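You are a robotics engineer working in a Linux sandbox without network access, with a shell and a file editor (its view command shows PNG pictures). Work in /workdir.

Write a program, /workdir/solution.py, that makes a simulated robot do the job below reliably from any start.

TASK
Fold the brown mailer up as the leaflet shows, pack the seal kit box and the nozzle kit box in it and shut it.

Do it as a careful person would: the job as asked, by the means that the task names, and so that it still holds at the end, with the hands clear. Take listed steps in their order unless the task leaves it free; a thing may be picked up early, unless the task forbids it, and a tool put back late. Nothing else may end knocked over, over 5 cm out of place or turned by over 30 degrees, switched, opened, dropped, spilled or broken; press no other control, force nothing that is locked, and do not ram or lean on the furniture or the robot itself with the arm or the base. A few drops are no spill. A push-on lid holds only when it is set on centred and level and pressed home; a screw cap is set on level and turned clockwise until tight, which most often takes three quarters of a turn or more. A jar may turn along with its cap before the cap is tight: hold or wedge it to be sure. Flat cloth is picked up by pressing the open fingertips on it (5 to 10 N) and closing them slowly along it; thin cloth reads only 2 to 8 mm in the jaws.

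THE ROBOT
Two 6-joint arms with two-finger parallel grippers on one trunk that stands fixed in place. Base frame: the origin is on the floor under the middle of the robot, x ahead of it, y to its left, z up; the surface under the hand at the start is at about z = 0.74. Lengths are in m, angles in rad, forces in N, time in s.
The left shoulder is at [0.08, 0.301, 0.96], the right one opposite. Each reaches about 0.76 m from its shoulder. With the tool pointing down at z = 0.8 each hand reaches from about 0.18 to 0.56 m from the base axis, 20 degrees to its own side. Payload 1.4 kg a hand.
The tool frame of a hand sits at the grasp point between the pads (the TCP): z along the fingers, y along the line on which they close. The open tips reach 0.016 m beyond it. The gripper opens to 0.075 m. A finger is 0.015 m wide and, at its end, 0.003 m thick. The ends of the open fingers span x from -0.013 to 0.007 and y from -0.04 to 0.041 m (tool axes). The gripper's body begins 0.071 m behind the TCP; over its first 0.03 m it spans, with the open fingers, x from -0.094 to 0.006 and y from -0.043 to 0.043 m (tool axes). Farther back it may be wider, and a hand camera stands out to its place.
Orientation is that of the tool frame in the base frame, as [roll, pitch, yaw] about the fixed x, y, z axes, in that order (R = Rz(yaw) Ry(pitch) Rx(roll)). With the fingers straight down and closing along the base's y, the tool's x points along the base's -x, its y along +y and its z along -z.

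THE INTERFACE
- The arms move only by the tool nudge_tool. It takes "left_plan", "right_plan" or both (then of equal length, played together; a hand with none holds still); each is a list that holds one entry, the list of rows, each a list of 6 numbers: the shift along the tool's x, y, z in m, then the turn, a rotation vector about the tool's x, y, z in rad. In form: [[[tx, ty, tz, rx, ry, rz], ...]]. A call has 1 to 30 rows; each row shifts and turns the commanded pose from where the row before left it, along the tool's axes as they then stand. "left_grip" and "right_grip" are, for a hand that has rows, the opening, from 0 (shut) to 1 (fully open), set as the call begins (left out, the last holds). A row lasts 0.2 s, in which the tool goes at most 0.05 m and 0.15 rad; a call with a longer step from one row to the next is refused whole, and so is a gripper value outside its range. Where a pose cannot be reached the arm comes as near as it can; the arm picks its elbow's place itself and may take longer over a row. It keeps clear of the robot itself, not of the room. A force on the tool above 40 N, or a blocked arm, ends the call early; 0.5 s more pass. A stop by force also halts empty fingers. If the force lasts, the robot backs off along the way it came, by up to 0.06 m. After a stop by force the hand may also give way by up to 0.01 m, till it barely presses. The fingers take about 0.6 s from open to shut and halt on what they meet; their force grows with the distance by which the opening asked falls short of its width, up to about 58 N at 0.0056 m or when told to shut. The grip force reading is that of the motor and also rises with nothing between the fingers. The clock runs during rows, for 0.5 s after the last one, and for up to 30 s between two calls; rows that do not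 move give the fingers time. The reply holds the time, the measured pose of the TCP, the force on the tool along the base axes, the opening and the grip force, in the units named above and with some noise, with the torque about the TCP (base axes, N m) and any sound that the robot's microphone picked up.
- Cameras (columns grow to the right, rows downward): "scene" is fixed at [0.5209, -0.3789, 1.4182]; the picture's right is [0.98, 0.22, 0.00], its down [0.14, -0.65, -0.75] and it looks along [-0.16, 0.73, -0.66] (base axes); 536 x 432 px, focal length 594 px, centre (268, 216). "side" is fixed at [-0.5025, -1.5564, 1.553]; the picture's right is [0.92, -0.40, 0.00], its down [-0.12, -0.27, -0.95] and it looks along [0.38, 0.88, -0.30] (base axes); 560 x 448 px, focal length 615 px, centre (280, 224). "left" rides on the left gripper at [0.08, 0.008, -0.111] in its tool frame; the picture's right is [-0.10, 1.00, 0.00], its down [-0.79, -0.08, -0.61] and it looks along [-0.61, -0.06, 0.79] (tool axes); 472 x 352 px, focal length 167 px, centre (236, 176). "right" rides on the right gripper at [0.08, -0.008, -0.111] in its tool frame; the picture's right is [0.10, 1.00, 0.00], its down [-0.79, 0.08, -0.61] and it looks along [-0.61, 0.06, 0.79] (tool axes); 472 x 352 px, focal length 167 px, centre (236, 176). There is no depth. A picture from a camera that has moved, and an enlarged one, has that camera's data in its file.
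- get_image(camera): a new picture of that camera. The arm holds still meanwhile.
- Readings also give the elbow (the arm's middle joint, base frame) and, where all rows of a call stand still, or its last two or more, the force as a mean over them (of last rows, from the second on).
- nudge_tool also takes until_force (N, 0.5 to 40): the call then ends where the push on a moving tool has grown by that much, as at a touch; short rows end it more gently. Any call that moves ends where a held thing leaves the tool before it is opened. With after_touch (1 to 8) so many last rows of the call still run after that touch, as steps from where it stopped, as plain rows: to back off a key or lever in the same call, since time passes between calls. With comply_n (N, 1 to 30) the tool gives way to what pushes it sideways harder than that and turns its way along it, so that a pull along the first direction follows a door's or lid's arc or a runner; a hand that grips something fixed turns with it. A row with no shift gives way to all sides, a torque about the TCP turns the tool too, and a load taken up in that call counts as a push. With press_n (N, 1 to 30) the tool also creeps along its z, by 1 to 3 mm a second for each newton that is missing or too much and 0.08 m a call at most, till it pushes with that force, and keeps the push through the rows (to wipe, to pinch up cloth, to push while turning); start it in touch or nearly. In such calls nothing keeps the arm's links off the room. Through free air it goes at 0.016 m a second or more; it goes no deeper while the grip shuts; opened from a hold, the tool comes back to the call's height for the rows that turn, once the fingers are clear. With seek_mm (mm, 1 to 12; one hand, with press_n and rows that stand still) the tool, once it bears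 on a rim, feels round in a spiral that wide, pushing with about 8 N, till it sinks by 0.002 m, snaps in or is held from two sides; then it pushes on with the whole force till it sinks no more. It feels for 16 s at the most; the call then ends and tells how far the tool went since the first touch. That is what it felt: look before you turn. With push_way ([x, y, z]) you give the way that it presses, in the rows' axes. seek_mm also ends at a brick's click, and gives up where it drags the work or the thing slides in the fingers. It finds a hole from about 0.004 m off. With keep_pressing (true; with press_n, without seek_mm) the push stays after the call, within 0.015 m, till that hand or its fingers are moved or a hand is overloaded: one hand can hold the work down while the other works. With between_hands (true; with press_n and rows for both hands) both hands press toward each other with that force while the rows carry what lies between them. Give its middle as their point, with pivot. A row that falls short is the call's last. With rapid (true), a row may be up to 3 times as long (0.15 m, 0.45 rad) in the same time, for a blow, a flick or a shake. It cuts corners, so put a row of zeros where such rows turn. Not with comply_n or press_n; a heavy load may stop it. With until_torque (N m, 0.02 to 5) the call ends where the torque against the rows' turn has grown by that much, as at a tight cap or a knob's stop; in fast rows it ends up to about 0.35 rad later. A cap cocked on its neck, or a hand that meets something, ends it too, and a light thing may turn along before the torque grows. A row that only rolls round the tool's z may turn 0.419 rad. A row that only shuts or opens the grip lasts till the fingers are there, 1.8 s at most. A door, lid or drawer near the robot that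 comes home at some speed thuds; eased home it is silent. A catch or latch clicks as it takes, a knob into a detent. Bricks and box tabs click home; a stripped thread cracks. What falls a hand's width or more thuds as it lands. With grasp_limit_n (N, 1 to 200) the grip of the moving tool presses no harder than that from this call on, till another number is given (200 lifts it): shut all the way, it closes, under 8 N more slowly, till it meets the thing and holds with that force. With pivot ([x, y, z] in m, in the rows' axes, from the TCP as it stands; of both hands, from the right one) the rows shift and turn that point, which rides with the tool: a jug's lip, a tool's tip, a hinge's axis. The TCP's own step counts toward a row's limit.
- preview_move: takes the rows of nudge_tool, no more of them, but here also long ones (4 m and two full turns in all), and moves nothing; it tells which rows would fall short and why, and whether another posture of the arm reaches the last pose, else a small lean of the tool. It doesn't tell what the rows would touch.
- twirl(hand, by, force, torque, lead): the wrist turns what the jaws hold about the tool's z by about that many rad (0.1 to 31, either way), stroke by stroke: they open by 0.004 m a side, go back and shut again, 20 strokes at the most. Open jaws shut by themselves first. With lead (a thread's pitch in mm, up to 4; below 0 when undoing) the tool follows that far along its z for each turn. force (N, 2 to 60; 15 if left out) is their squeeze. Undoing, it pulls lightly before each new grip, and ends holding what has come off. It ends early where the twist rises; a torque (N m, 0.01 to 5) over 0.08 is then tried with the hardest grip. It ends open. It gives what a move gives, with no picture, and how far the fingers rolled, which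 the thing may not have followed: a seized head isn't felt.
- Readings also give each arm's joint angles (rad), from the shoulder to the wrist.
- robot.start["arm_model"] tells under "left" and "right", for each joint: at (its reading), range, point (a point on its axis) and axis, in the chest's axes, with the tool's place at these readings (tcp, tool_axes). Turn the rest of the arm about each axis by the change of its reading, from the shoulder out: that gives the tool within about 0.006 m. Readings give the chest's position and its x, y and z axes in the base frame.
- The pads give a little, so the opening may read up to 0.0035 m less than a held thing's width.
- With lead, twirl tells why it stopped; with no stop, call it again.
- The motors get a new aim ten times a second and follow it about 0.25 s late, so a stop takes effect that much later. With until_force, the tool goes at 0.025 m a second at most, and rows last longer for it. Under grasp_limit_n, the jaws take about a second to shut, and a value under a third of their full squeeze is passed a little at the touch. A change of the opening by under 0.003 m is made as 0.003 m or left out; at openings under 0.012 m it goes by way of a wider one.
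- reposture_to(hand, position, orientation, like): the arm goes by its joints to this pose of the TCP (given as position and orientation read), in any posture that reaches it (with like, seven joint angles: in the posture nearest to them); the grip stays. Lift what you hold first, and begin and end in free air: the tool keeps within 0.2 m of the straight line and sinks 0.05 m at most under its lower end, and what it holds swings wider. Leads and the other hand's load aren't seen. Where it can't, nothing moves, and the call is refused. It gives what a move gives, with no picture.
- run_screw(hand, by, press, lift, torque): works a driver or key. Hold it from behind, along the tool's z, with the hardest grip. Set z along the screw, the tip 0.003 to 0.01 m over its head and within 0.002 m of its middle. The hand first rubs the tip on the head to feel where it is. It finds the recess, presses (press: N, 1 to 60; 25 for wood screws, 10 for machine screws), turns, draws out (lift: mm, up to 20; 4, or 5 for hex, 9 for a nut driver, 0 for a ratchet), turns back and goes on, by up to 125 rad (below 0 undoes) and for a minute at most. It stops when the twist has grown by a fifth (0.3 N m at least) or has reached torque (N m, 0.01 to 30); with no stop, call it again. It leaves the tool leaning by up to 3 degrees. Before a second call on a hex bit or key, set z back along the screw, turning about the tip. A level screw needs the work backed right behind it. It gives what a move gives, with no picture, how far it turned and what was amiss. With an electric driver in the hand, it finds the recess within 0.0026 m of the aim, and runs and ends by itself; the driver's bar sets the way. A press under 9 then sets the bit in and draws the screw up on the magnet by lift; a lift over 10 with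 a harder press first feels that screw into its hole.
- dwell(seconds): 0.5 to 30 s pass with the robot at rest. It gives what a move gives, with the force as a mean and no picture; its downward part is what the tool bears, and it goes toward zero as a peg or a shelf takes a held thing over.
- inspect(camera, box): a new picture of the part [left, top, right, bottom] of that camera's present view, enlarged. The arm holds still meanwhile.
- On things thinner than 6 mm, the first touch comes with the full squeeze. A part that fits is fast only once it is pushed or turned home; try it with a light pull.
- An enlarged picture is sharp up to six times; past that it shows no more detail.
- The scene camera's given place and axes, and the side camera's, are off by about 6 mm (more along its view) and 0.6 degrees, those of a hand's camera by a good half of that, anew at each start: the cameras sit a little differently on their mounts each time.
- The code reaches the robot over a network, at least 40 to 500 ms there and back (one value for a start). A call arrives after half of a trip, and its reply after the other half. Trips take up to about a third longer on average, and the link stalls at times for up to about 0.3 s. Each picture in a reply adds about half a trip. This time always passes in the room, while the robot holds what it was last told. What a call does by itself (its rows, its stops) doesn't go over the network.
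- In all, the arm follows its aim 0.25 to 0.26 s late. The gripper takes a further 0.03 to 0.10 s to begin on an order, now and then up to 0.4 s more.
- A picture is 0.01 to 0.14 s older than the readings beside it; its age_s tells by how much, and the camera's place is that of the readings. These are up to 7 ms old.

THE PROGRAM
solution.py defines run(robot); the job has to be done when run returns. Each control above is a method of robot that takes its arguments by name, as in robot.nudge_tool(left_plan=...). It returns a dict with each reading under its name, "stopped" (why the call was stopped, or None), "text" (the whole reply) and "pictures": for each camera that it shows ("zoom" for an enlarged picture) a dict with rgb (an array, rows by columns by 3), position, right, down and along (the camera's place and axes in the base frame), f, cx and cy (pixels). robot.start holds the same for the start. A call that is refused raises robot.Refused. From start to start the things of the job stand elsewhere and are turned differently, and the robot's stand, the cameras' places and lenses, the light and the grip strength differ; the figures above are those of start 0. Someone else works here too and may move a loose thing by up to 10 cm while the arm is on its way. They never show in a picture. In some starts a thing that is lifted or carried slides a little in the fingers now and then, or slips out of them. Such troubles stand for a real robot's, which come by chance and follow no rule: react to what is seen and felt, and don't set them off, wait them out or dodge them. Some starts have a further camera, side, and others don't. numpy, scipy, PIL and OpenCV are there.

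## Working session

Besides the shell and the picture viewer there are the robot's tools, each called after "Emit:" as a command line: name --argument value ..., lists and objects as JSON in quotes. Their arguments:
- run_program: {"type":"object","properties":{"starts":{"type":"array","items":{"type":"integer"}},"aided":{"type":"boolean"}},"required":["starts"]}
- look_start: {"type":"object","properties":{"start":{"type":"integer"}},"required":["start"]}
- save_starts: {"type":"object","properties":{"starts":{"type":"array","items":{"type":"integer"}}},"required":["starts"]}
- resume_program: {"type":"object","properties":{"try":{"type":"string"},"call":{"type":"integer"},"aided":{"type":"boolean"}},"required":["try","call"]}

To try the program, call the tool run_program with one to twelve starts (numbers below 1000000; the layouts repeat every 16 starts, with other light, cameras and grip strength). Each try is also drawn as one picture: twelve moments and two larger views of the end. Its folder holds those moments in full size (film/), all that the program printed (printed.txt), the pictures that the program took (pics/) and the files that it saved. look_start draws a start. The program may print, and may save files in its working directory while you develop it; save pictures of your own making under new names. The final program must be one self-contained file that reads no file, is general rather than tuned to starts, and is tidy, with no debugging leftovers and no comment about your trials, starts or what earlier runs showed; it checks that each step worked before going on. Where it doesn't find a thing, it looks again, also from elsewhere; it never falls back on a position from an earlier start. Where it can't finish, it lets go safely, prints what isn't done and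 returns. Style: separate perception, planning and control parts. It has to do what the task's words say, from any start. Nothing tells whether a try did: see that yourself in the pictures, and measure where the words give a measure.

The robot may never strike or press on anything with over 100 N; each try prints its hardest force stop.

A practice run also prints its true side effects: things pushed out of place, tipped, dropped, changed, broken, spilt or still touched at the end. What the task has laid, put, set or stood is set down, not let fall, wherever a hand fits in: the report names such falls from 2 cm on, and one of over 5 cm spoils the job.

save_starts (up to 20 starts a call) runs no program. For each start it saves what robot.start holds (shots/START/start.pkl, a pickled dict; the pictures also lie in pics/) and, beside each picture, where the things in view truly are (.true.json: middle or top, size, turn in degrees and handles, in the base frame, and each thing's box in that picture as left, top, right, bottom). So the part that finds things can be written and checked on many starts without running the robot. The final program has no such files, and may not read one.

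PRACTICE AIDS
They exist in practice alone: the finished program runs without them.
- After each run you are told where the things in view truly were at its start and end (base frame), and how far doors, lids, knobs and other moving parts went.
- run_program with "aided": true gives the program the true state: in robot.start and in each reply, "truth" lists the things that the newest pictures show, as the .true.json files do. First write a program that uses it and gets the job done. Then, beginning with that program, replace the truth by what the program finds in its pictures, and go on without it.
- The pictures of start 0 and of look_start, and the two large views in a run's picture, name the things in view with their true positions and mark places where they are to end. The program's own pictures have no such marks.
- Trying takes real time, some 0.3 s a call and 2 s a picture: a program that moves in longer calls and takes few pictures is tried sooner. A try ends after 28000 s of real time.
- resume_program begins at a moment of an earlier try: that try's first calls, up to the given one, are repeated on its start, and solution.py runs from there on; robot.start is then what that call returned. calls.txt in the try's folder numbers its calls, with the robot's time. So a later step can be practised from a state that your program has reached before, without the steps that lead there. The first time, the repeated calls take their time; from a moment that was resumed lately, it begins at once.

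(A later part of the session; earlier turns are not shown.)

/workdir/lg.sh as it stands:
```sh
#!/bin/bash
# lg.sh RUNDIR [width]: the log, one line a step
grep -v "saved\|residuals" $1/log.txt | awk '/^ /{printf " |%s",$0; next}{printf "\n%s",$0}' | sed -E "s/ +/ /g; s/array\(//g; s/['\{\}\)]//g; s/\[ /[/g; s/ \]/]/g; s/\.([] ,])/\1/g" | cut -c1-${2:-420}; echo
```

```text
truly, parts that move: brown mailer right lid wing turns from 90 (shut) to 0 (open) degrees: 0 at the start, 0 to 0.2 on the way, 0.2 at the end; brown mailer lid turns from 90 (shut) to 0 (open) degrees: -0 at the start, -1.5 to -0 on the way, -0.4 at the end; brown mailer right back ear turns from 90 (shut) to 0 (open) degrees: 0 at the start, 0 to 0.1 on the way, 0.1 at the end; brown mailer back wall turns from 90 (shut) to 0 (open) degrees: -0 at the start, -0.1 to 0.1 on the way, 0 at the end; brown mailer tuck flap turns from 90 (shut) to 0 (open) degrees: -0 at the start, -0 to 4.7 on the way, 4.7 at the end; brown mailer right outer wall turns from 90 (shut) to 0 (open) degrees: -0 at the start, -0 to 0.3 on the way, 0.1 at the end; brown mailer left lid wing turns from 90 (shut) to 0 (open) degrees: 0 at the start, 0 to 0.3 on the way, 0.3 at the end; brown mailer front wall turns from 90 (shut) to 0 (open) degrees: 0 at the start, 0 to 138.9 on the way, 82.6 at the end
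raising the tuck flap: the tuck flap did not come up
raising the tuck flap: a move ended early: stopped in row 21 (right hand): the arm was blocked (hand on something outside); the commanded pose is now the measured one
raising the tuck flap: a move ended early: stopped in row 21 (right hand): the arm was blocked (hand on something outside); the commanded pose is now the measured one
raising the tuck flap: a move ended early: stopped in row 21 (right hand): the arm was blocked (hand on something outside); the commanded pose is now the measured one
raising the tuck flap: a move ended early: stopped in row 21 (right hand): the arm was blocked (hand on something outside); the commanded pose is now the measured one
raising the tuck flap: a move ended early: stopped in row 21 (right hand): the arm was blocked (hand on something outside); the commanded pose is now the measured one

start 35: the program ran to its end; ended at 1611 s after 795 calls; force stops 0; side effects: none; picture: runs/080_start35/film.png
truly, at the start (base frame, m): brown mailer middle [0.388, -0.091, 0.741], turned -163.0 degrees; seal kit box middle [0.685, 0.045, 0.75], turned 174.0 degrees; brown mailer inside top [0.389, -0.095, 0.743], turned -163.0 degrees; nozzle kit box middle [0.235, -0.327, 0.75], turned 177.0 degrees; brown mailer right lid wing middle [0.342, -0.277, 0.741], turned to 0.0 degrees (shut 90.0, open 0.0); brown mailer lid middle [0.437, -0.248, 0.741], turned to -0.0 degrees (shut 90.0, open 0.0); brown mailer tuck flap middle [0.46, -0.322, 0.741], turned to -0.0 degrees (shut 90.0, open 0.0); brown mailer right back ear middle [0.31, -0.201, 0.741], turned to 0.0 degrees (shut 90.0, open 0.0); brown mailer back wall middle [0.413, -0.17, 0.741], turned to -0.0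 degrees (shut 90.0, open 0.0); brown mailer left lid wing middle [0.533, -0.218, 0.741], turned to 0.0 degrees (shut 90.0, open 0.0); brown mailer right outer wall middle [0.274, -0.126, 0.741], turned to -0.0 degrees (shut 90.0, open 0.0); brown mailer right wall top middle [0.24, -0.137, 0.741], turned to -0.0 degrees (shut 90.0, open 0.0); inlet valve middle [0.189, -0.448, 0.753], turned -110.0 degrees; inlet valve middle [0.231, -0.49, 0.753], turned -85.0 degrees; brown mailer right inner wall middle [0.208, -0.147, 0.741], turned to -0.0 degrees (shut 90.0, open 0.0); inlet valve middle [0.146, -0.405, 0.753], turned -135.0 degrees
truly, at the end (base frame, m): brown mailer middle [0.313, -0.055, 0.741], turned -59.0 degrees; seal kit box middle [0.308, -0.053, 0.753], turned 121.0 degrees; brown mailer inside top [0.316, -0.053, 0.743], turned -59.0 degrees; nozzle kit box middle [0.395, -0.245, 0.75], turned 178.0 degrees; inlet valve middle [0.231, -0.49, 0.753], turned -85.0 degrees; inlet valve middle [0.189, -0.448, 0.753], turned -110.0 degrees; inlet valve middle [0.146, -0.405, 0.753], turned -135.0 degrees; port cap middle [0.062, -0.394, 0.751], turned -135.0 degrees; leaflet middle [0.305, -0.698, 0.873], turned -135.0 degrees; brown mailer left lid wing middle [0.306, 0.058, 0.854], turned to 0.2 degrees (shut 90.0, open 0.0); port cap middle [0.018, -0.438, 0.751], turned -135.0 degrees; brown mailer right wall top middle [0.356, -0.128, 0.804], turned to 94.3 degrees (shut 90.0, open 0.0); brown mailer right front ear middle [0.331, -0.143, 0.772], turned to 89.4 degrees (shut 90.0, open 0.0); brown mailer right lid wing middle [0.408, -0.115, 0.854], turned to 0.4 degrees (shut 90.0, open 0.0); brown mailer right outer wall middle [0.358, -0.131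, 0.773], turned to 89.6 degrees (shut 90.0, open 0.0); brown mailer right inner wall middle [0.354, -0.125, 0.773], turned to 85.0 degrees (shut 90.0, open 0.0)
truly, parts that move: brown mailer right lid wing turns from 90 (shut) to 0 (open) degrees: 0 at the start, 0 to 0.7 on the way, 0.4 at the end; brown mailer lid turns from 90 (shut) to 0 (open) degrees: -0 at the start, -0.1 to 16.4 on the way, 2.2 at the end; brown mailer tuck flap turns from 90 (shut) to 0 (open) degrees: -0 at the start, -36.6 to 137.3 on the way, 0.3 at the end; brown mailer right back ear turns from 90 (shut) to 0 (open) degrees: 0 at the start, -24.3 to 149.3 on the way, 89.4 at the end; brown mailer back wall turns from 90 (shut) to 0 (open) degrees: -0 at the start, -0.1 to 146.6 on the way, 89 at the end; brown mailer left lid wing turns from 90 (shut) to 0 (open) degrees: 0 at the start, 0 to 0.4 on the way, 0.2 at the end; brown mailer right outer wall turns from 90 (shut) to 0 (open) degrees: -0 at the start, -0.1 to 90.4 on the way, 89.6 at the end; brown mailer right wall top turns from 90 (shut) to 0 (open) degrees: -0 at the start, -0.1 to 99.3 on the way, 94.3 at the end
raising the front flap: the front flap did not come up
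raising the front flap: the front flap did not come up
raising the front flap: the front flap did not come up
raising the tuck flap: the tuck flap did not come up
raising the tuck flap: the tuck flap did not come up
raising the tuck flap: the tuck flap did not come up
packing the nozzle kit box: the mailer has been moved
packing the nozzle kit box: the nozzle kit box has been moved
packing the nozzle kit box: the mailer has been moved
packing the nozzle kit box: the mailer has been moved
packing the nozzle kit box: the mailer has been moved
packing the nozzle kit box: the mailer has been moved

start 36: the program ran to its end; ended at 1295 s after 571 calls; force stops 0; side effects: none; picture: runs/080_start36/film.png
truly, at the start (base frame, m): brown mailer middle [0.352, 0.315, 0.741], turned -125.0 degrees; seal kit box middle [0.584, 0.561, 0.75], turned 178.0 degrees; brown mailer inside top [0.355, 0.312, 0.743], turned -125.0 degrees; nozzle kit box middle [0.484, 0.04, 0.75], turned -52.0 degrees; port cap middle [0.372, -0.321, 0.751], turned -90.0 degrees; port cap middle [0.372, -0.383, 0.751], turned -90.0 degrees; port cap middle [0.372, -0.259, 0.751], turned -90.0 degrees; outlet valve middle [0.44, -0.373, 0.753], turned -90.0 degrees; port cap middle [0.372, -0.197, 0.751], turned -90.0 degrees; outlet valve middle [0.5, -0.373, 0.753], turned -65.0 degrees; port cap middle [0.372, -0.135, 0.751], turned -90.0 degrees; brown mailer left front ear middle [0.346, 0.449, 0.741], turned to -0.0 degrees (shut 90.0, open 0.0); brown mailer front wall middle [0.284, 0.362, 0.741], turned to 0.0 degrees (shut 90.0, open 0.0); outlet valve middle [0.56, -0.373, 0.753], turned -40.0 degrees; port cap middle [0.372, -0.073, 0.751], turned -90.0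 degrees; brown mailer right front ear middle [0.223, 0.273, 0.741], turned to -0.0 degrees (shut 90.0, open 0.0)
truly, at the end (base frame, m): brown mailer middle [0.366, 0.219, 0.741], turned -90.0 degrees; seal kit box middle [0.584, 0.561, 0.75], turned 178.0 degrees; brown mailer inside top [0.37, 0.219, 0.743], turned -90.0 degrees; nozzle kit box middle [0.491, 0.019, 0.75], turned -45.0 degrees; port cap middle [0.372, -0.135, 0.751], turned -90.0 degrees; port cap middle [0.372, -0.197, 0.751], turned -90.0 degrees; port cap middle [0.372, -0.073, 0.751], turned -90.0 degrees; port cap middle [0.372, -0.259, 0.751], turned -90.0 degrees; inlet valve middle [0.44, -0.083, 0.753], turned -90.0 degrees; port cap middle [0.372, -0.321, 0.751], turned -90.0 degrees; inlet valve middle [0.5, -0.083, 0.753], turned -65.0 degrees; port cap middle [0.372, -0.383, 0.751], turned -90.0 degrees; brown mailer right lid wing middle [0.417, 0.119, 0.854], turned to 0.3 degrees (shut 90.0, open 0.0); outlet valve middle [0.44, -0.373, 0.753], turned -90.0 degrees; inlet valve middle [0.56, -0.083, 0.753], turned -40.0 degrees; brown mailer right wall top middle [0.366, 0.134, 0.805], turned to 88.5 degrees (shut 90.0, open 0.0)
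truly, parts that move: brown mailer left front ear turns from 90 (shut) to 0 (open) degrees: -0 at the start, -21.1 to 163.4 on the way, 89.4 at the end; brown mailer front wall turns from 90 (shut) to 0 (open) degrees: 0 at the start, 0 to 145.7 on the way, 89.9 at the end; brown mailer right front ear turns from 90 (shut) to 0 (open) degrees: -0 at the start, -21.1 to 152.2 on the way, 89.4 at the end; brown mailer right lid wing turns from 90 (shut) to 0 (open) degrees: 0 at the start, 0 to 0.4 on the way, 0.3 at the end; brown mailer right back ear turns from 90 (shut) to 0 (open) degrees: 0 at the start, -24.6 to 155.5 on the way, 89.4 at the end; brown mailer back wall turns from 90 (shut) to 0 (open) degrees: -0 at the start, -0.1 to 146.7 on the way, 89.4 at the end; brown mailer left outer wall turns from 90 (shut) to 0 (open) degrees: -0 at the start, -0.1 to 90.6 on the way, 89.6 at the end; brown mailer left back ear turns from 90 (shut) to 0 (open) degrees: 0 at the start, -24.6 to 155.9 on the way, 89.4 at the end
raising the tuck flap: the tuck flap did not come up

start 38: the program ran to its end; ended at 1081 s after 483 calls; force stops 2, the hardest at 40 N; side effects: spares mailer on the floor; picture: runs/080_start38/film.png
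truly, at the start (base frame, m): brown mailer middle [0.46, -0.192, 0.741], turned -107.0 degrees; seal kit box middle [0.728, -0.091, 0.75], turned 170.0 degrees; brown mailer inside top [0.464, -0.193, 0.743], turned -107.0 degrees; nozzle kit box middle [0.366, -0.459, 0.75], turned 64.0 degrees; port cap middle [0.168, -0.5, 0.751], turned -135.0 degrees; port cap middle [0.124, -0.544, 0.751], turned -135.0 degrees; port cap middle [0.211, -0.456, 0.751], turned -135.0 degrees; inlet valve middle [0.252, -0.511, 0.753], turned -135.0 degrees; port cap middle [0.08, -0.588, 0.751], turned -135.0 degrees; inlet valve middle [0.295, -0.554, 0.753], turned -110.0 degrees; brown mailer left front ear middle [0.413, -0.066, 0.741], turned to -0.0 degrees (shut 90.0, open 0.0); port cap middle [0.036, -0.631, 0.751], turned -135.0 degrees; brown mailer front wall middle [0.381, -0.169, 0.741], turned to 0.0 degrees (shut 90.0, open 0.0); inlet valve middle [0.337, -0.596, 0.753], turned -85.0 degrees; outlet valve middle [0.047, -0.716, 0.753], turned -135.0 degrees; brown mailer left outer wall middle [0.495, -0.077, 0.741], turned to -0.0 degrees (shut 90.0, open 0.0)
truly, at the end (base frame, m): brown mailer middle [0.05, 0.264, 0.086], turned 169.0 degrees; seal kit box middle [0.728, -0.091, 0.75], turned 170.0 degrees; nozzle kit box middle [0.366, -0.459, 0.75], turned 64.0 degrees; port cap middle [0.211, -0.456, 0.751], turned -135.0 degrees; port cap middle [0.168, -0.5, 0.751], turned -135.0 degrees; inlet valve middle [0.252, -0.511, 0.753], turned -135.0 degrees; inlet valve middle [0.295, -0.554, 0.753], turned -110.0 degrees; port cap middle [0.124, -0.544, 0.751], turned -135.0 degrees; inlet valve middle [0.337, -0.596, 0.753], turned -85.0 degrees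; port cap middle [0.08, -0.588, 0.751], turned -135.0 degrees
truly, parts that move: brown mailer left front ear turns from 90 (shut) to 0 (open) degrees: -0 at the start, -25.1 to 157.9 on the way, 89.5 at the end; brown mailer front wall turns from 90 (shut) to 0 (open) degrees: 0 at the start, 0 to 147.1 on the way, 90.7 at the end; brown mailer left outer wall turns from 90 (shut) to 0 (open) degrees: -0 at the start, -0.1 to 90.5 on the way, 89.6 at the end; brown mailer right inner wall turns from 90 (shut) to 0 (open) degrees: -0 at the start, -0 to 1.2 on the way, 1 at the end; brown mailer right wall top turns from 90 (shut) to 0 (open) degrees: -0 at the start, -0 to 1.2 on the way, 0.8 at the end; brown mailer right back ear turns from 90 (shut) to 0 (open) degrees: 0 at the start, -25.5 to 143.7 on the way, 84.7 at the end; brown mailer right outer wall turns from 90 (shut) to 0 (open) degrees: -0 at the start, -0 to 48 on the way, 19.1 at the end; brown mailer right lid wing turns from 90 (shut) to 0 (open) degrees: 0 at the start, 0 to 0.8 on the way, 0.6 at the end
raising the front flap: a move ended early: stopped in row 3 (right hand): the force on the tool passed its limit at 40 N (the readings are from after the stop); the commanded pose is now the measured one
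raising the front flap: the front flap did not come up
raising the front flap: the front flap did not come up
raising the front flap: a move ended early: stopped in row 4 (right hand): the force on the tool passed its limit at 40 N (the readings are from after the stop); the commanded pose is now the measured one

start 39: the program ran to its end; ended at 347 s after 143 calls; force stops 0; side effects: spares mailer right side is still touched; picture: runs/080_start39/film.png
truly, at the start (base frame, m): brown mailer middle [0.437, -0.087, 0.741], turned -167.0 degrees; seal kit box middle [0.572, 0.108, 0.75], turned -121.0 degrees; brown mailer inside top [0.438, -0.091, 0.743], turned -167.0 degrees; nozzle kit box middle [0.241, -0.266, 0.75], turned -27.0 degrees; brown mailer right wall top middle [0.286, -0.121, 0.741], turned to -0.0 degrees (shut 90.0, open 0.0); brown mailer right inner wall middle [0.253, -0.129, 0.741], turned to -0.0 degrees (shut 90.0, open 0.0); brown mailer right outer wall middle [0.32, -0.114, 0.741], turned to -0.0 degrees (shut 90.0, open 0.0); brown mailer right back ear middle [0.35, -0.19, 0.741], turned to 0.0 degrees (shut 90.0, open 0.0); brown mailer right lid wing middle [0.376, -0.269, 0.741], turned to 0.0 degrees (shut 90.0, open 0.0); brown mailer right front ear middle [0.314, -0.031, 0.741], turned to -0.0 degrees (shut 90.0, open 0.0); brown mailer back wall middle [0.455, -0.168, 0.741], turned to -0.0 degrees (shut 90.0, open 0.0); port cap middle [0.176, -0.35, 0.751], turned -135.0 degrees; brown mailer lid middle [0.474, -0.247, 0.741], turned to -0.0 degrees (shut 90.0, open 0.0); brown mailer front wall middle [0.418, -0.006, 0.741], turned to 0.0 degrees (shut 90.0, open 0.0); inlet valve middle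 [0.217, -0.405, 0.753], turned -135.0 degrees; brown mailer tuck flap middle [0.491, -0.323, 0.741], turned to -0.0 degrees (shut 90.0, open 0.0)
truly, at the end (base frame, m): brown mailer middle [0.433, -0.068, 0.742], turned -165.0 degrees; seal kit box middle [0.572, 0.108, 0.75], turned -121.0 degrees; brown mailer inside top [0.434, -0.072, 0.743], turned -165.0 degrees; nozzle kit box middle [0.241, -0.266, 0.75], turned -27.0 degrees; brown mailer right front ear middle [0.314, -0.04, 0.771], turned to -0.1 degrees (shut 90.0, open 0.0); brown mailer right outer wall middle [0.318, -0.1, 0.741], turned to -0.0 degrees (shut 90.0, open 0.0); brown mailer right wall top middle [0.284, -0.109, 0.742], turned to 1.1 degrees (shut 90.0, open 0.0); brown mailer right inner wall middle [0.251, -0.118, 0.742], turned to 0.0 degrees (shut 90.0, open 0.0); brown mailer right back ear middle [0.346, -0.155, 0.77], turned to -1.2 degrees (shut 90.0, open 0.0); brown mailer front wall middle [0.418, -0.012, 0.772], turned to 76.8 degrees (shut 90.0, open 0.0); brown mailer right lid wing middle [0.358, -0.169, 0.851], turned to 0.7 degrees (shut 90.0, open 0.0); brown mailer back wall middle [0.449, -0.126, 0.772], turned to 74.6 degrees (shut 90.0, open 0.0); brown mailer lid middle [0.454, -0.143, 0.851], turned to 4.3 degrees (shut 90.0, open 0.0); inlet valve middle [0.302, -0.49, 0.753], turned -85.0 degrees; leaflet middle [0.375, -0.698, 0.873], turned -135.0 degrees; inlet valve middle [0.26, -0.448, 0.753], turned -110.0 degrees
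truly, parts that move: brown mailer right wall top turns from 90 (shut) to 0 (open) degrees: -0 at the start, -0 to 1.1 on the way, 1.1 at the end; brown mailer right inner wall turns from 90 (shut) to 0 (open) degrees: -0 at the start, -0 to -0 on the way, 0 at the end; brown mailer right outer wall turns from 90 (shut) to 0 (open) degrees: -0 at the start, -0.7 to 0.8 on the way, -0 at the end; brown mailer right back ear turns from 90 (shut) to 0 (open) degrees: 0 at the start, -5.9 to 0.4 on the way, -1.2 at the end; brown mailer right lid wing turns from 90 (shut) to 0 (open) degrees: 0 at the start, 0 to 0.7 on the way, 0.7 at the end; brown mailer right front ear turns from 90 (shut) to 0 (open) degrees: -0 at the start, -0.1 to -0 on the way, -0.1 at the end; brown mailer back wall turns from 90 (shut) to 0 (open) degrees: -0 at the start, -0.1 to 138.7 on the way, 74.6 at the end; brown mailer lid turns from 90 (shut) to 0 (open) degrees: -0 at the start, -0.1 to 16.2 on the way, 4.3 at the end
raising the tuck flap: the tuck flap did not come up
raising the back wall: an arm could not follow its way

start 40: the program ran to its end; ended at 2193 s after 1135 calls; force stops 0; side effects: none; picture: runs/080_start40/film.png
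truly, at the start (base frame, m): brown mailer middle [0.412, -0.061, 0.741], turned -128.0 degrees; seal kit box middle [0.732, 0.028, 0.75], turned -110.0 degrees; brown mailer inside top [0.415, -0.063, 0.743], turned -128.0 degrees; nozzle kit box middle [0.356, -0.317, 0.75], turned -75.0 degrees; brown mailer front wall middle [0.347, -0.01, 0.741], turned to 0.0 degrees (shut 90.0, open 0.0); brown mailer right front ear middle [0.281, -0.095, 0.741], turned to -0.0 degrees (shut 90.0, open 0.0); brown mailer left front ear middle [0.415, 0.074, 0.741], turned to -0.0 degrees (shut 90.0, open 0.0); brown mailer right wall top middle [0.316, -0.182, 0.741], turned to -0.0 degrees (shut 90.0, open 0.0); brown mailer right inner wall middle [0.295, -0.209, 0.741], turned to -0.0 degrees (shut 90.0, open 0.0); brown mailer right outer wall middle [0.338, -0.155, 0.741], turned to -0.0 degrees (shut 90.0, open 0.0); brown mailer left outer wall middle [0.486, 0.033, 0.741], turned to -0.0 degrees (shut 90.0, open 0.0); port cap middle [0.176, -0.279, 0.751], turned -135.0 degrees; brown mailer right back ear middle [0.409, -0.196, 0.741], turned to 0.0 degrees (shut 90.0, open 0.0); inlet valve middle [0.217, -0.334, 0.753], turned -135.0 degrees; brown mailer left wall top middle [0.508, 0.061, 0.741], turned to -0.0 degrees (shut 90.0, open 0.0); inlet valve middle [0.26, -0.377, 0.753], turned -110.0 degrees
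truly, at the end (base frame, m): brown mailer middle [0.402, -0.01, 0.741], turned -68.0 degrees; seal kit box middle [0.392, -0.008, 0.753], turned 112.0 degrees; brown mailer inside top [0.406, -0.008, 0.743], turned -68.0 degrees; nozzle kit box middle [0.396, -0.009, 0.773], turned -68.0 degrees; inlet valve middle [0.302, -0.419, 0.753], turned -85.0 degrees; inlet valve middle [0.26, -0.377, 0.753], turned -110.0 degrees; inlet valve middle [0.217, -0.334, 0.753], turned -135.0 degrees; port cap middle [0.176, -0.279, 0.751], turned -135.0 degrees; brown mailer left wall top middle [0.37, 0.069, 0.805], turned to 88.1 degrees (shut 90.0, open 0.0); brown mailer right lid wing middle [0.427, -0.08, 0.814], turned to 95.4 degrees (shut 90.0, open 0.0); leaflet middle [0.375, -0.627, 0.873], turned -135.0 degrees; brown mailer right wall top middle [0.434, -0.089, 0.805], turned to 88.8 degrees (shut 90.0, open 0.0); brown mailer left lid wing middle [0.37, 0.059, 0.814], turned to 92.9 degrees (shut 90.0, open 0.0); brown mailer right front ear middle [0.408, -0.099, 0.771], turned to 89.5 degrees (shut 90.0, open 0.0); brown mailer left outer wall middle [0.368, 0.072, 0.773], turned to 89.6 degrees (shut 90.0, open 0.0); brown mailer left back ear middle [0.396, 0.08, 0.771], turned to 89.5 degrees (shut 90.0, open 0.0)
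truly, parts that move: brown mailer front wall turns from 90 (shut) to 0 (open) degrees: 0 at the start, 0 to 147.2 on the way, 90.7 at the end; brown mailer right front ear turns from 90 (shut) to 0 (open) degrees: -0 at the start, -25.2 to 156.8 on the way, 89.5 at the end; brown mailer left front ear turns from 90 (shut) to 0 (open) degrees: -0 at the start, -25.2 to 153.6 on the way, 89.5 at the end; brown mailer right wall top turns from 90 (shut) to 0 (open) degrees: -0 at the start, -0.1 to 98.6 on the way, 88.8 at the end; brown mailer right inner wall turns from 90 (shut) to 0 (open) degrees: -0 at the start, -0.1 to 110.3 on the way, 90.5 at the end; brown mailer right outer wall turns from 90 (shut) to 0 (open) degrees: -0 at the start, -0.3 to 90.5 on the way, 89.6 at the end; brown mailer left outer wall turns from 90 (shut) to 0 (open) degrees: -0 at the start, -0.1 to 90.4 on the way, 89.6 at the end; brown mailer right back ear turns from 90 (shut) to 0 (open) degrees: 0 at the start, -25.4 to 155.4 on the way, 89.5 at the end
raising the front flap: the front flap did not come up
raising the tuck flap: the tuck flap did not come up
solution.py:1225: RuntimeWarning: Mean of empty slice.
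  crossing = MIRROR[hand] * (places[:, 1, :3] @ place_of(strokes.tools).reshape(-1, 3).mean(0))
  ret = um.true_divide(
drawing the seal kit box nearer: a move ended early: stopped in row 9 (left hand): the arm was blocked; the commanded pose is now the measured one

start 41: the program ran to its end; ended at 1413 s after 604 calls; force stops 1, the hardest at 40 N; side effects: none; picture: runs/080_start41/film.png
truly, at the start (base frame, m): brown mailer middle [0.389, -0.088, 0.741], turned -99.0 degrees; seal kit box middle [0.572, 0.161, 0.75], turned -174.0 degrees; brown mailer inside top [0.393, -0.089, 0.743], turned -99.0 degrees; nozzle kit box middle [0.255, -0.316, 0.75], turned -52.0 degrees; brown mailer right outer wall middle [0.371, -0.207, 0.741], turned to -0.0 degrees (shut 90.0, open 0.0); brown mailer right wall top middle [0.365, -0.241, 0.741], turned to -0.0 degrees (shut 90.0, open 0.0); brown mailer right front ear middle [0.292, -0.182, 0.741], turned to -0.0 degrees (shut 90.0, open 0.0); brown mailer right inner wall middle [0.36, -0.275, 0.741], turned to -0.0 degrees (shut 90.0, open 0.0); brown mailer right back ear middle [0.453, -0.207, 0.741], turned to 0.0 degrees (shut 90.0, open 0.0); brown mailer front wall middle [0.308, -0.075, 0.741], turned to 0.0 degrees (shut 90.0, open 0.0); brown mailer back wall middle [0.471, -0.101, 0.741], turned to -0.0 degrees (shut 90.0, open 0.0); brown mailer right lid wing middle [0.536, -0.213, 0.741], turned to 0.0 degrees (shut 90.0, open 0.0); inlet valve middle [0.224, -0.412, 0.753], turned -110.0 degrees; brown mailer lid middle [0.552, -0.114, 0.741], turned to -0.0 degrees (shut 90.0, open 0.0); brown mailer left front ear middle [0.325, 0.031, 0.741], turned to -0.0 degrees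 (shut 90.0, open 0.0); inlet valve middle [0.267, -0.455, 0.753], turned -85.0 degrees
truly, at the end (base frame, m): brown mailer middle [0.333, -0.118, 0.741], turned -79.0 degrees; seal kit box middle [0.328, -0.115, 0.753], turned 101.0 degrees; brown mailer inside top [0.337, -0.118, 0.743], turned -79.0 degrees; nozzle kit box middle [0.327, -0.109, 0.773], turned 101.0 degrees; inlet valve middle [0.267, -0.455, 0.753], turned -85.0 degrees; inlet valve middle [0.224, -0.412, 0.753], turned -110.0 degrees; inlet valve middle [0.182, -0.37, 0.753], turned -135.0 degrees; leaflet middle [0.34, -0.662, 0.873], turned -135.0 degrees; brown mailer right lid wing middle [0.402, -0.207, 0.854], turned to 0.1 degrees (shut 90.0, open 0.0); brown mailer right wall top middle [0.35, -0.202, 0.804], turned to 94.1 degrees (shut 90.0, open 0.0); brown mailer right front ear middle [0.322, -0.207, 0.771], turned to 89.5 degrees (shut 90.0, open 0.0); brown mailer right outer wall middle [0.35, -0.205, 0.773], turned to 89.6 degrees (shut 90.0, open 0.0); outlet valve middle [0.062, -0.66, 0.753], turned -85.0 degrees; outlet valve middle [0.019, -0.617, 0.753], turned -110.0 degrees; brown mailer left lid wing middle [0.346, -0.04, 0.853], turned to 95.7 degrees (shut 90.0, open 0.0); brown mailer right inner wall middle [0.349, -0.198, 0.773], turned to 85.2 degrees (shut 90.0, open 0.0)
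truly, parts that move: brown mailer right outer wall turns from 90 (shut) to 0 (open) degrees: -0 at the start, -0 to 90.4 on the way, 89.6 at the end; brown mailer right wall top turns from 90 (shut) to 0 (open) degrees: -0 at the start, -0 to 99.1 on the way, 94.1 at the end; brown mailer right front ear turns from 90 (shut) to 0 (open) degrees: -0 at the start, -24.6 to 156.4 on the way, 89.5 at the end; brown mailer right inner wall turns from 90 (shut) to 0 (open) degrees: -0 at the start, -0 to 99.3 on the way, 85.2 at the end; brown mailer right back ear turns from 90 (shut) to 0 (open) degrees: 0 at the start, -24.2 to 152.3 on the way, 89.4 at the end; brown mailer front wall turns from 90 (shut) to 0 (open) degrees: 0 at the start, 0 to 147 on the way, 90.3 at the end; brown mailer back wall turns from 90 (shut) to 0 (open) degrees: -0 at the start, -0.1 to 146.6 on the way, 89.2 at the end; brown mailer right lid wing turns from 90 (shut) to 0 (open) degrees: 0 at the start, 0 to 0.2 on the way, 0.1 at the end
raising the front flap: a move ended early: stopped in row 5 (right hand): the force on the tool passed its limit at 40 N (the readings are from after the stop); the commanded pose is now the measured one
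solution.py:1225: RuntimeWarning: Mean of empty slice.
  crossing = MIRROR[hand] * (places[:, 1, :3] @ place_of(strokes.tools).reshape(-1, 3).mean(0))
  ret = um.true_divide(

start 43: the program ran to its end; ended at 1024 s after 465 calls; force stops 1, the hardest at 40 N; side effects: spares mailer left side is still touched; spares mailer left inner is still touched; spares mailer front is still touched; picture: runs/080_start43/film.png
truly, at the start (base frame, m): brown mailer middle [0.449, -0.105, 0.741], turned -113.0 degrees; seal kit box middle [0.654, 0.118, 0.75], turned -130.0 degrees; brown mailer inside top [0.452, -0.107, 0.743], turned -113.0 degrees; nozzle kit box middle [0.352, -0.377, 0.75], turned -75.0 degrees; inlet valve middle [0.337, -0.525, 0.753], turned -85.0 degrees; inlet valve middle [0.295, -0.483, 0.753], turned -110.0 degrees; leaflet middle [0.411, -0.733, 0.873], turned -135.0 degrees; inlet valve middle [0.252, -0.441, 0.753], turned -135.0 degrees; port cap middle [0.124, -0.473, 0.751], turned -135.0 degrees; port cap middle [0.168, -0.429, 0.751], turned -135.0 degrees; port cap middle [0.211, -0.385, 0.751], turned -135.0 degrees; brown mailer right inner wall middle [0.376, -0.279, 0.741], turned to -0.0 degrees (shut 90.0, open 0.0); brown mailer right wall top middle [0.389, -0.248, 0.741], turned to -0.0 degrees (shut 90.0, open 0.0); brown mailer right outer wall middle [0.403, -0.216, 0.741], turned to -0.0 degrees (shut 90.0, open 0.0)
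truly, at the end (base frame, m): brown mailer middle [0.324, 0.514, 0.874], turned 49.0 degrees; seal kit box middle [0.654, 0.118, 0.75], turned -130.0 degrees; brown mailer inside top [0.321, 0.515, 0.871], turned 49.0 degrees; nozzle kit box middle [0.352, -0.377, 0.75], turned -75.0 degrees; brown mailer left front ear middle [0.282, 0.486, 0.956], turned to 89.2 degrees (shut 90.0, open 0.0); brown mailer left outer wall middle [0.259, 0.482, 0.933], turned to 88.5 degrees (shut 90.0, open 0.0); brown mailer left inner wall middle [0.264, 0.497, 0.927], turned to 100.0 degrees (shut 90.0, open 0.0); brown mailer left wall top middle [0.243, 0.508, 0.945], turned to 59.4 degrees (shut 90.0, open 0.0); brown mailer left back ear middle [0.239, 0.483, 0.907], turned to 89.2 degrees (shut 90.0, open 0.0); brown mailer front wall middle [0.345, 0.541, 0.927], turned to 83.8 degrees (shut 90.0, open 0.0); brown mailer back wall middle [0.272, 0.536, 0.845], turned to 83.7 degrees (shut 90.0, open 0.0); brown mailer left lid wing middle [0.17, 0.533, 0.923], turned to 0.2 degrees (shut 90.0, open 0.0); brown mailer lid middle [0.225, 0.597, 0.87], turned to 0.1 degrees (shut 90.0, open 0.0); brown mailer right back ear middle [0.334, 0.593, 0.816], turned to 86.5 degrees (shut 90.0, open 0.0); brown mailer tuck flap middle [0.181, 0.656, 0.895], turned to 1.3 degrees (shut 90.0, open 0.0); brown mailer right outer wall middle [0.384, 0.599, 0.816], turned to 21.7 degrees (shut 90.0, open 0.0)
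truly, parts that move: brown mailer right inner wall turns from 90 (shut) to 0 (open) degrees: -0 at the start, -0.1 to 1.2 on the way, 1.2 at the end; brown mailer right wall top turns from 90 (shut) to 0 (open) degrees: -0 at the start, -0.1 to 3 on the way, 1.1 at the end; brown mailer right outer wall turns from 90 (shut) to 0 (open) degrees: -0 at the start, -0 to 49 on the way, 21.7 at the end; brown mailer right back ear turns from 90 (shut) to 0 (open) degrees: 0 at the start, -24.1 to 146.2 on the way, 86.5 at the end; brown mailer right lid wing turns from 90 (shut) to 0 (open) degrees: 0 at the start, 0 to 0.4 on the way, 0.3 at the end; brown mailer left outer wall turns from 90 (shut) to 0 (open) degrees: -0 at the start, -0.1 to 90.4 on the way, 88.5 at the end; brown mailer left wall top turns from 90 (shut) to 0 (open) degrees: -0 at the start, -0.1 to 78.3 on the way, 59.4 at the end; brown mailer left inner wall turns from 90 (shut) to 0 (open) degrees: -0 at the start, -0 to 110.8 on the way, 100 at the end
raising the front flap: the front flap did not come up
raising the front flap: a move ended early: stopped in row 5 (right hand): the force on the tool passed its limit at 40 N (the readings are from after the stop); the commanded pose is now the measured one
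raising the tuck flap: the tuck flap did not come up

start 46: the program ran to its end; ended at 1680 s after 812 calls; force stops 1, the hardest at 40 N; side effects: none; picture: runs/080_start46/film.png
truly, at the start (base frame, m): brown mailer middle [0.284, -0.12, 0.741], turned -137.0 degrees; seal kit box middle [0.557, -0.045, 0.75], turned 123.0 degrees; brown mailer inside top [0.286, -0.123, 0.743], turned -137.0 degrees; nozzle kit box middle [0.236, -0.332, 0.75], turned -7.0 degrees; brown mailer right back ear middle [0.262, -0.254, 0.741], turned to 0.0 degrees (shut 90.0, open 0.0); brown mailer right lid wing middle [0.324, -0.309, 0.741], turned to 0.0 degrees (shut 90.0, open 0.0); brown mailer right outer wall middle [0.196, -0.203, 0.741], turned to -0.0 degrees (shut 90.0, open 0.0); brown mailer back wall middle [0.341, -0.181, 0.741], turned to -0.0 degrees (shut 90.0, open 0.0); brown mailer right wall top middle [0.171, -0.227, 0.741], turned to -0.0 degrees (shut 90.0, open 0.0); brown mailer lid middle [0.397, -0.24, 0.741], turned to -0.0 degrees (shut 90.0, open 0.0); brown mailer right inner wall middle [0.146, -0.25, 0.741], turned to -0.0 degrees (shut 90.0, open 0.0); inlet valve middle [0.146, -0.405, 0.753], turned -135.0 degrees; brown mailer tuck flap middle [0.45, -0.296, 0.741], turned to -0.0 degrees (shut 90.0, open 0.0); inlet valve middle [0.189, -0.448, 0.753], turned -110.0 degrees; brown mailer right front ear middle [0.15, -0.135, 0.741], turned to -0.0 degrees (shut 90.0, open 0.0); inlet valve middle [0.231, -0.49, 0.753], turned -85.0 degrees
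truly, at the end (base frame, m): brown mailer middle [0.309, -0.039, 0.741], turned -98.0 degrees; seal kit box middle [0.304, -0.044, 0.753], turned 81.0 degrees; brown mailer inside top [0.313, -0.04, 0.743], turned -98.0 degrees; nozzle kit box middle [0.302, -0.035, 0.773], turned 83.0 degrees; inlet valve middle [0.231, -0.49, 0.753], turned -85.0 degrees; inlet valve middle [0.189, -0.448, 0.753], turned -110.0 degrees; inlet valve middle [0.146, -0.405, 0.753], turned -135.0 degrees; leaflet middle [0.305, -0.698, 0.873], turned -135.0 degrees; brown mailer left wall top middle [0.321, 0.045, 0.804], turned to 91.0 degrees (shut 90.0, open 0.0); brown mailer left outer wall middle [0.321, 0.049, 0.773], turned to 89.6 degrees (shut 90.0, open 0.0); brown mailer left front ear middle [0.292, 0.049, 0.772], turned to 89.4 degrees (shut 90.0, open 0.0); brown mailer left inner wall middle [0.32, 0.041, 0.774], turned to 88.3 degrees (shut 90.0, open 0.0); brown mailer left back ear middle [0.349, 0.041, 0.771], turned to 89.5 degrees (shut 90.0, open 0.0); brown mailer left lid wing middle [0.321, 0.034, 0.779], turned to 97.1 degrees (shut 90.0, open 0.0); brown mailer right wall top middle [0.297, -0.123, 0.805], turned to 88.9 degrees (shut 90.0, open 0.0); brown mailer right outer wall middle [0.296, -0.127, 0.773], turned to 89.6 degrees (shut 90.0, open 0.0)
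truly, parts that move: brown mailer right back ear turns from 90 (shut) to 0 (open) degrees: 0 at the start, -21.6 to 153.7 on the way, 89.5 at the end; brown mailer right lid wing turns from 90 (shut) to 0 (open) degrees: 0 at the start, -0.4 to 158.1 on the way, 94.3 at the end; brown mailer right outer wall turns from 90 (shut) to 0 (open) degrees: -0 at the start, -0.3 to 90.4 on the way, 89.6 at the end; brown mailer back wall turns from 90 (shut) to 0 (open) degrees: -0 at the start, -0.1 to 145.6 on the way, 91.1 at the end; brown mailer right wall top turns from 90 (shut) to 0 (open) degrees: -0 at the start, -0 to 99 on the way, 88.9 at the end; brown mailer lid turns from 90 (shut) to 0 (open) degrees: -0 at the start, -0.6 to 91.5 on the way, 91.5 at the end; brown mailer right inner wall turns from 90 (shut) to 0 (open) degrees: -0 at the start, -0 to 109.7 on the way, 90.5 at the end; brown mailer tuck flap turns from 90 (shut) to 0 (open) degrees: -0 at the start, -37.4 to 136.2 on the way, 88.1 at the end
raising the tuck flap: the tuck flap did not come up
rolling in the left side wall: a move ended early: stopped in row 2 (left hand): the force on the tool passed its limit at 40 N (the readings are from after the stop); the commanded pose is now the measured one
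drawing the seal kit box nearer: the seal kit box has been moved

start 47: the program ran to its end; ended at 562 s after 241 calls; force stops 0; side effects: spares mailer left side is still touched; picture: runs/080_start47/film.png
truly, at the start (base frame, m): brown mailer middle [0.471, -0.102, 0.741], turned -106.0 degrees; seal kit box middle [0.745, 0.119, 0.75], turned 130.0 degrees; brown mailer inside top [0.475, -0.103, 0.743], turned -106.0 degrees; nozzle kit box middle [0.462, -0.394, 0.75], turned 1.0 degrees; brown mailer right front ear middle [0.364, -0.184, 0.741], turned to -0.0 degrees (shut 90.0, open 0.0); port cap middle [0.247, -0.35, 0.751], turned -135.0 degrees; brown mailer right wall top middle [0.429, -0.251, 0.741], turned to -0.0 degrees (shut 90.0, open 0.0); brown mailer right inner wall middle [0.42, -0.284, 0.741], turned to -0.0 degrees (shut 90.0, open 0.0); brown mailer right outer wall middle [0.439, -0.218, 0.741], turned to -0.0 degrees (shut 90.0, open 0.0); inlet valve middle [0.288, -0.405, 0.753], turned -135.0 degrees; brown mailer front wall middle [0.392, -0.08, 0.741], turned to 0.0 degrees (shut 90.0, open 0.0); port cap middle [0.203, -0.394, 0.751], turned -135.0 degrees; inlet valve middle [0.33, -0.448, 0.753], turned -110.0 degrees; brown mailer right back ear middle [0.521, -0.228, 0.741], turned to 0.0 degrees (shut 90.0, open 0.0); port cap middle [0.159, -0.438, 0.751], turned -135.0 degrees; inlet valve middle [0.373, -0.49, 0.753], turned -85.0 degrees
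truly, at the end (base frame, m): brown mailer middle [0.352, -0.077, 0.741], turned -128.0 degrees; seal kit box middle [0.745, 0.119, 0.75], turned 130.0 degrees; brown mailer inside top [0.355, -0.08, 0.743], turned -128.0 degrees; nozzle kit box middle [0.462, -0.394, 0.75], turned 1.0 degrees; brown mailer left outer wall middle [0.426, 0.017, 0.741], turned to -0.1 degrees (shut 90.0, open 0.0); brown mailer left wall top middle [0.448, 0.044, 0.741], turned to 0.8 degrees (shut 90.0, open 0.0); brown mailer left back ear middle [0.463, -0.028, 0.771], turned to -1.2 degrees (shut 90.0, open 0.0); brown mailer left inner wall middle [0.469, 0.071, 0.742], turned to -0.0 degrees (shut 90.0, open 0.0); brown mailer left front ear middle [0.373, 0.043, 0.771], turned to -1.0 degrees (shut 90.0, open 0.0); brown mailer left lid wing middle [0.463, -0.038, 0.853], turned to 0.3 degrees (shut 90.0, open 0.0); brown mailer tuck flap middle [0.403, -0.118, 0.931], turned to 0.3 degrees (shut 90.0, open 0.0); brown mailer lid middle [0.401, -0.116, 0.854], turned to 7.9 degrees (shut 90.0, open 0.0); brown mailer right lid wing middle [0.339, -0.195, 0.853], turned to 0.4 degrees (shut 90.0, open 0.0); brown mailer front wall middle [0.307, -0.041, 0.772], turned to 79.3 degrees (shut 90.0, open 0.0); brown mailer back wall middle [0.396, -0.112, 0.773], turned to 80.5 degrees (shut 90.0, open 0.0); brown mailer right front ear middle [0.24, -0.126, 0.771], turned to -1.0 degrees (shut 90.0, open 0.0)
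truly, parts that move: brown mailer right front ear turns from 90 (shut) to 0 (open) degrees: -0 at the start, -2.6 to -0 on the way, -1 at the end; brown mailer right wall top turns from 90 (shut) to 0 (open) degrees: -0 at the start, -0.1 to -0 on the way, -0.1 at the end; brown mailer right inner wall turns from 90 (shut) to 0 (open) degrees: -0 at the start, -0.1 to 0.1 on the way, 0.1 at the end; brown mailer right outer wall turns from 90 (shut) to 0 (open) degrees: -0 at the start, -0 to 0.9 on the way, 0.1 at the end; brown mailer front wall turns from 90 (shut) to 0 (open) degrees: 0 at the start, 0 to 135.8 on the way, 79.3 at the end; brown mailer right back ear turns from 90 (shut) to 0 (open) degrees: 0 at the start, -1.3 to 0.4 on the way, -1.3 at the end; brown mailer back wall turns from 90 (shut) to 0 (open) degrees: -0 at the start, -0.1 to 138.6 on the way, 80.5 at the end; brown mailer left inner wall turns from 90 (shut) to 0 (open) degrees: -0 at the start, -0 to -0 on the way, -0 at the end
raising the front flap: the front flap did not come up
raising the tuck flap: the tuck flap did not come up
creasing the front wall: an arm could not follow its way
creasing the front wall: an arm could not follow its way
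creasing the front wall: an arm could not follow its way
creasing the front wall: an arm could not follow its way
```

```bash
cd /workdir; for s in 32 33 35 36 40 41 46; do echo "=== $s"; ./lg.sh runs/080_start$s 260 | grep -v '^$' | tail -4; done
```

```text
=== 32
MOVE [381.8 201.4 -90.5] [400 240 -60]
STEP moving the mailer left 0.1 x=28.0 flip=-1.0 pitch=0.0 | [476] part L err[0.7 -1.7 -0.5] w2.6 | [477] part L err[1.2 -2.9 -0.3] w2.6 | look27 [487] t=1058 ag=0.96/857 dM=[1 0.3 -0.6] front=91 rfe=94 ERR [0 0.4 -0.3] | places 4312 0 tried 59 rough nan best 
ABORT there is no room for it
took 1061.9
=== 33
STEP raising the right side wall right 0.1 x=28.0 flip=1.0 pitch=0.0 | [344] part R err[0.9 1.4 -1.9] w2.6 | [345] part R err[0.4 2.2 0.2] w2.6 | look17 [353] t=920 ag=0.96/891 dM=[-2.9 3.1 -0] ro=20 ERR [-0.1 0.6 0.3] 
STEP standing the back wall upright left 0.4 x=-119.0 flip=-1.0 pitch=-50.0 | [359] upright L err[2.6 2 1.8] w2.2 | look18 [367] t=941 ag=0.96/983 dM=[2.2 3.7 -0.3] back=87 ERR [0.4 0.5 -0.1] | places 3368 0 tried 59 rough nan best inf rolling in the left side
ABORT there is no room for it
took 947.52
=== 35
STEP packing the nozzle kit box right 1.9 | ! 768 head pan, tilt: [-0.469, 1.157] | fit_kit nozzle kit box [380.7 -249.1 -3] [95.2 13.6 96.2] | fit_kit nozzle kit box [379.7 -249.6 -3] [96.9 99] | ! 772 head pan, tilt: [-0.469, 1.157] | ! 773 head pan, tilt: [
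TROUBLE the mailer has been moved | [786] trouble R err[-0.4 -0.8 -3.1] w74.5 dM=[0 -0.8 0.7] li=85 rt=94 ri=85 | ! 787 head pan, tilt: [-0.469, 1.157] | ! 788 head pan, tilt: [-0.469, 1.157] | ! 789 head pan, tilt: [-0.469, 1.157] | look61 [792] t=1488 ag=0.9
ABORT packing the nozzle kit box did not work
took 1489.87
=== 36
STEP rolling in the right side wall right 4.4 y=0.0 flip=1.0 pitch=-30.0 | [529] 55 lead [-1.1 -6] L err[-2.2 -0.2 -1.1] w2.6 R err[-2.6 2.5 7.8] w74.9 | [533] 120 lead [-7.2 -10.2] L err[-2.4 0.1 -1.1] w2.6 R err[1.7 9.7 10.6] w50.6 | [536] 160 lead [-10.6 -1
STEP locking the right side wall left 0.2 at=[-2.6 -2.3 0] | [564] pressed L err[1.1 -3.3 -4.4] w0.0 | look26 [571] t=1235 ag=0.95/642 dM=[0 -0.2 -0] front=90 rfe=90 ri=90 ERR [-0.9 0.5 -0.1] | places 5587 5364 tried 59 rough 2.94 best inf packing the seal kit
ABORT there is no room for it
took 1239.05
=== 40
STEP shutting the lid right 0.9 x=0.0 flip=1.0 pitch=-10.0 | [1074] [56 32] L err[-0.2 0.4 2.1] w0.0 R err[0.4 2.4 3.9] w41.3 | [1075] [56 80] L err[-0.2 0.7 2] w0.0 R err[-1.1 0.9 1.3] w68.4 | [1076] [46 95] L err[0.3 1.9 1.8] w0.0 R err[-1.1 6.9 4.2] w59.5 |
STEP shutting the lid right 0.9 x=0.0 flip=1.0 pitch=-10.0 | [1109] [56 32] L err[-1.3 1.4 2.4] w0.0 R err[-0.5 0.7 2.1] w41.6 | [1110] [56 80] L err[-1.2 1.4 2.2] w0.0 R err[-1.5 2.5 3.4] w68.6 | [1111] [46 95] L err[-0.2 2.7 1.9] w0.0 R err[-0.7 9.8 7] w59.8
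ABORT shutting the lid did not work
took 2106.15
=== 41
STEP folding the left wing left 0.6 spot=[-119 156] follow=0.2 | [593] held L err[-3.5 7 1.5] w0.0 R err[-1.8 -1.1 0.7] w2.7 | look35 [604] t=1390 ag=0.92/763 dM=[0.1 -1.3 -0.4] tuck=-9 lw=96 ERR [0.4 1 0] rt-4 ri+5 | places 5667 3959 tried 17 rough 1.98 best 
MOVE [341.7 -116 -78.1] [420 -20 -100]
ABORT no arm can move the mailer
took 1402.73
=== 46
STEP shutting the lid right 3.3 x=0.0 flip=-1.0 pitch=10.0 | [753] [84 92] L err[-1.7 -0.6 -0.2] w0.0 R err[-1.2 -4.5 0.3] w10.2 | [754] [46 95] L err[-1.7 -0.7 -0.3] w0.0 R err[-1.5 8.2 -2.1] w60.0 | [755] [38 110] L err[-1.7 -0.7 -0.3] w0.0 R err[-1.9 14.9 2
STEP shutting the lid right 3.3 x=0.0 flip=-1.0 pitch=10.0 | [787] [83 92] L err[-1.4 -0.7 0.1] w0.0 R err[-0.9 -4.9 0.8] w9.6 | [788] [46 95] L err[-1.4 -0.8 0] w0.0 R err[-1.1 7.9 -1.9] w59.7 | [789] [38 110] L err[-1.4 -0.8 0] w0.0 R err[-2.8 13.8 2.5] w48.
FINISHED
took 1650.81
```

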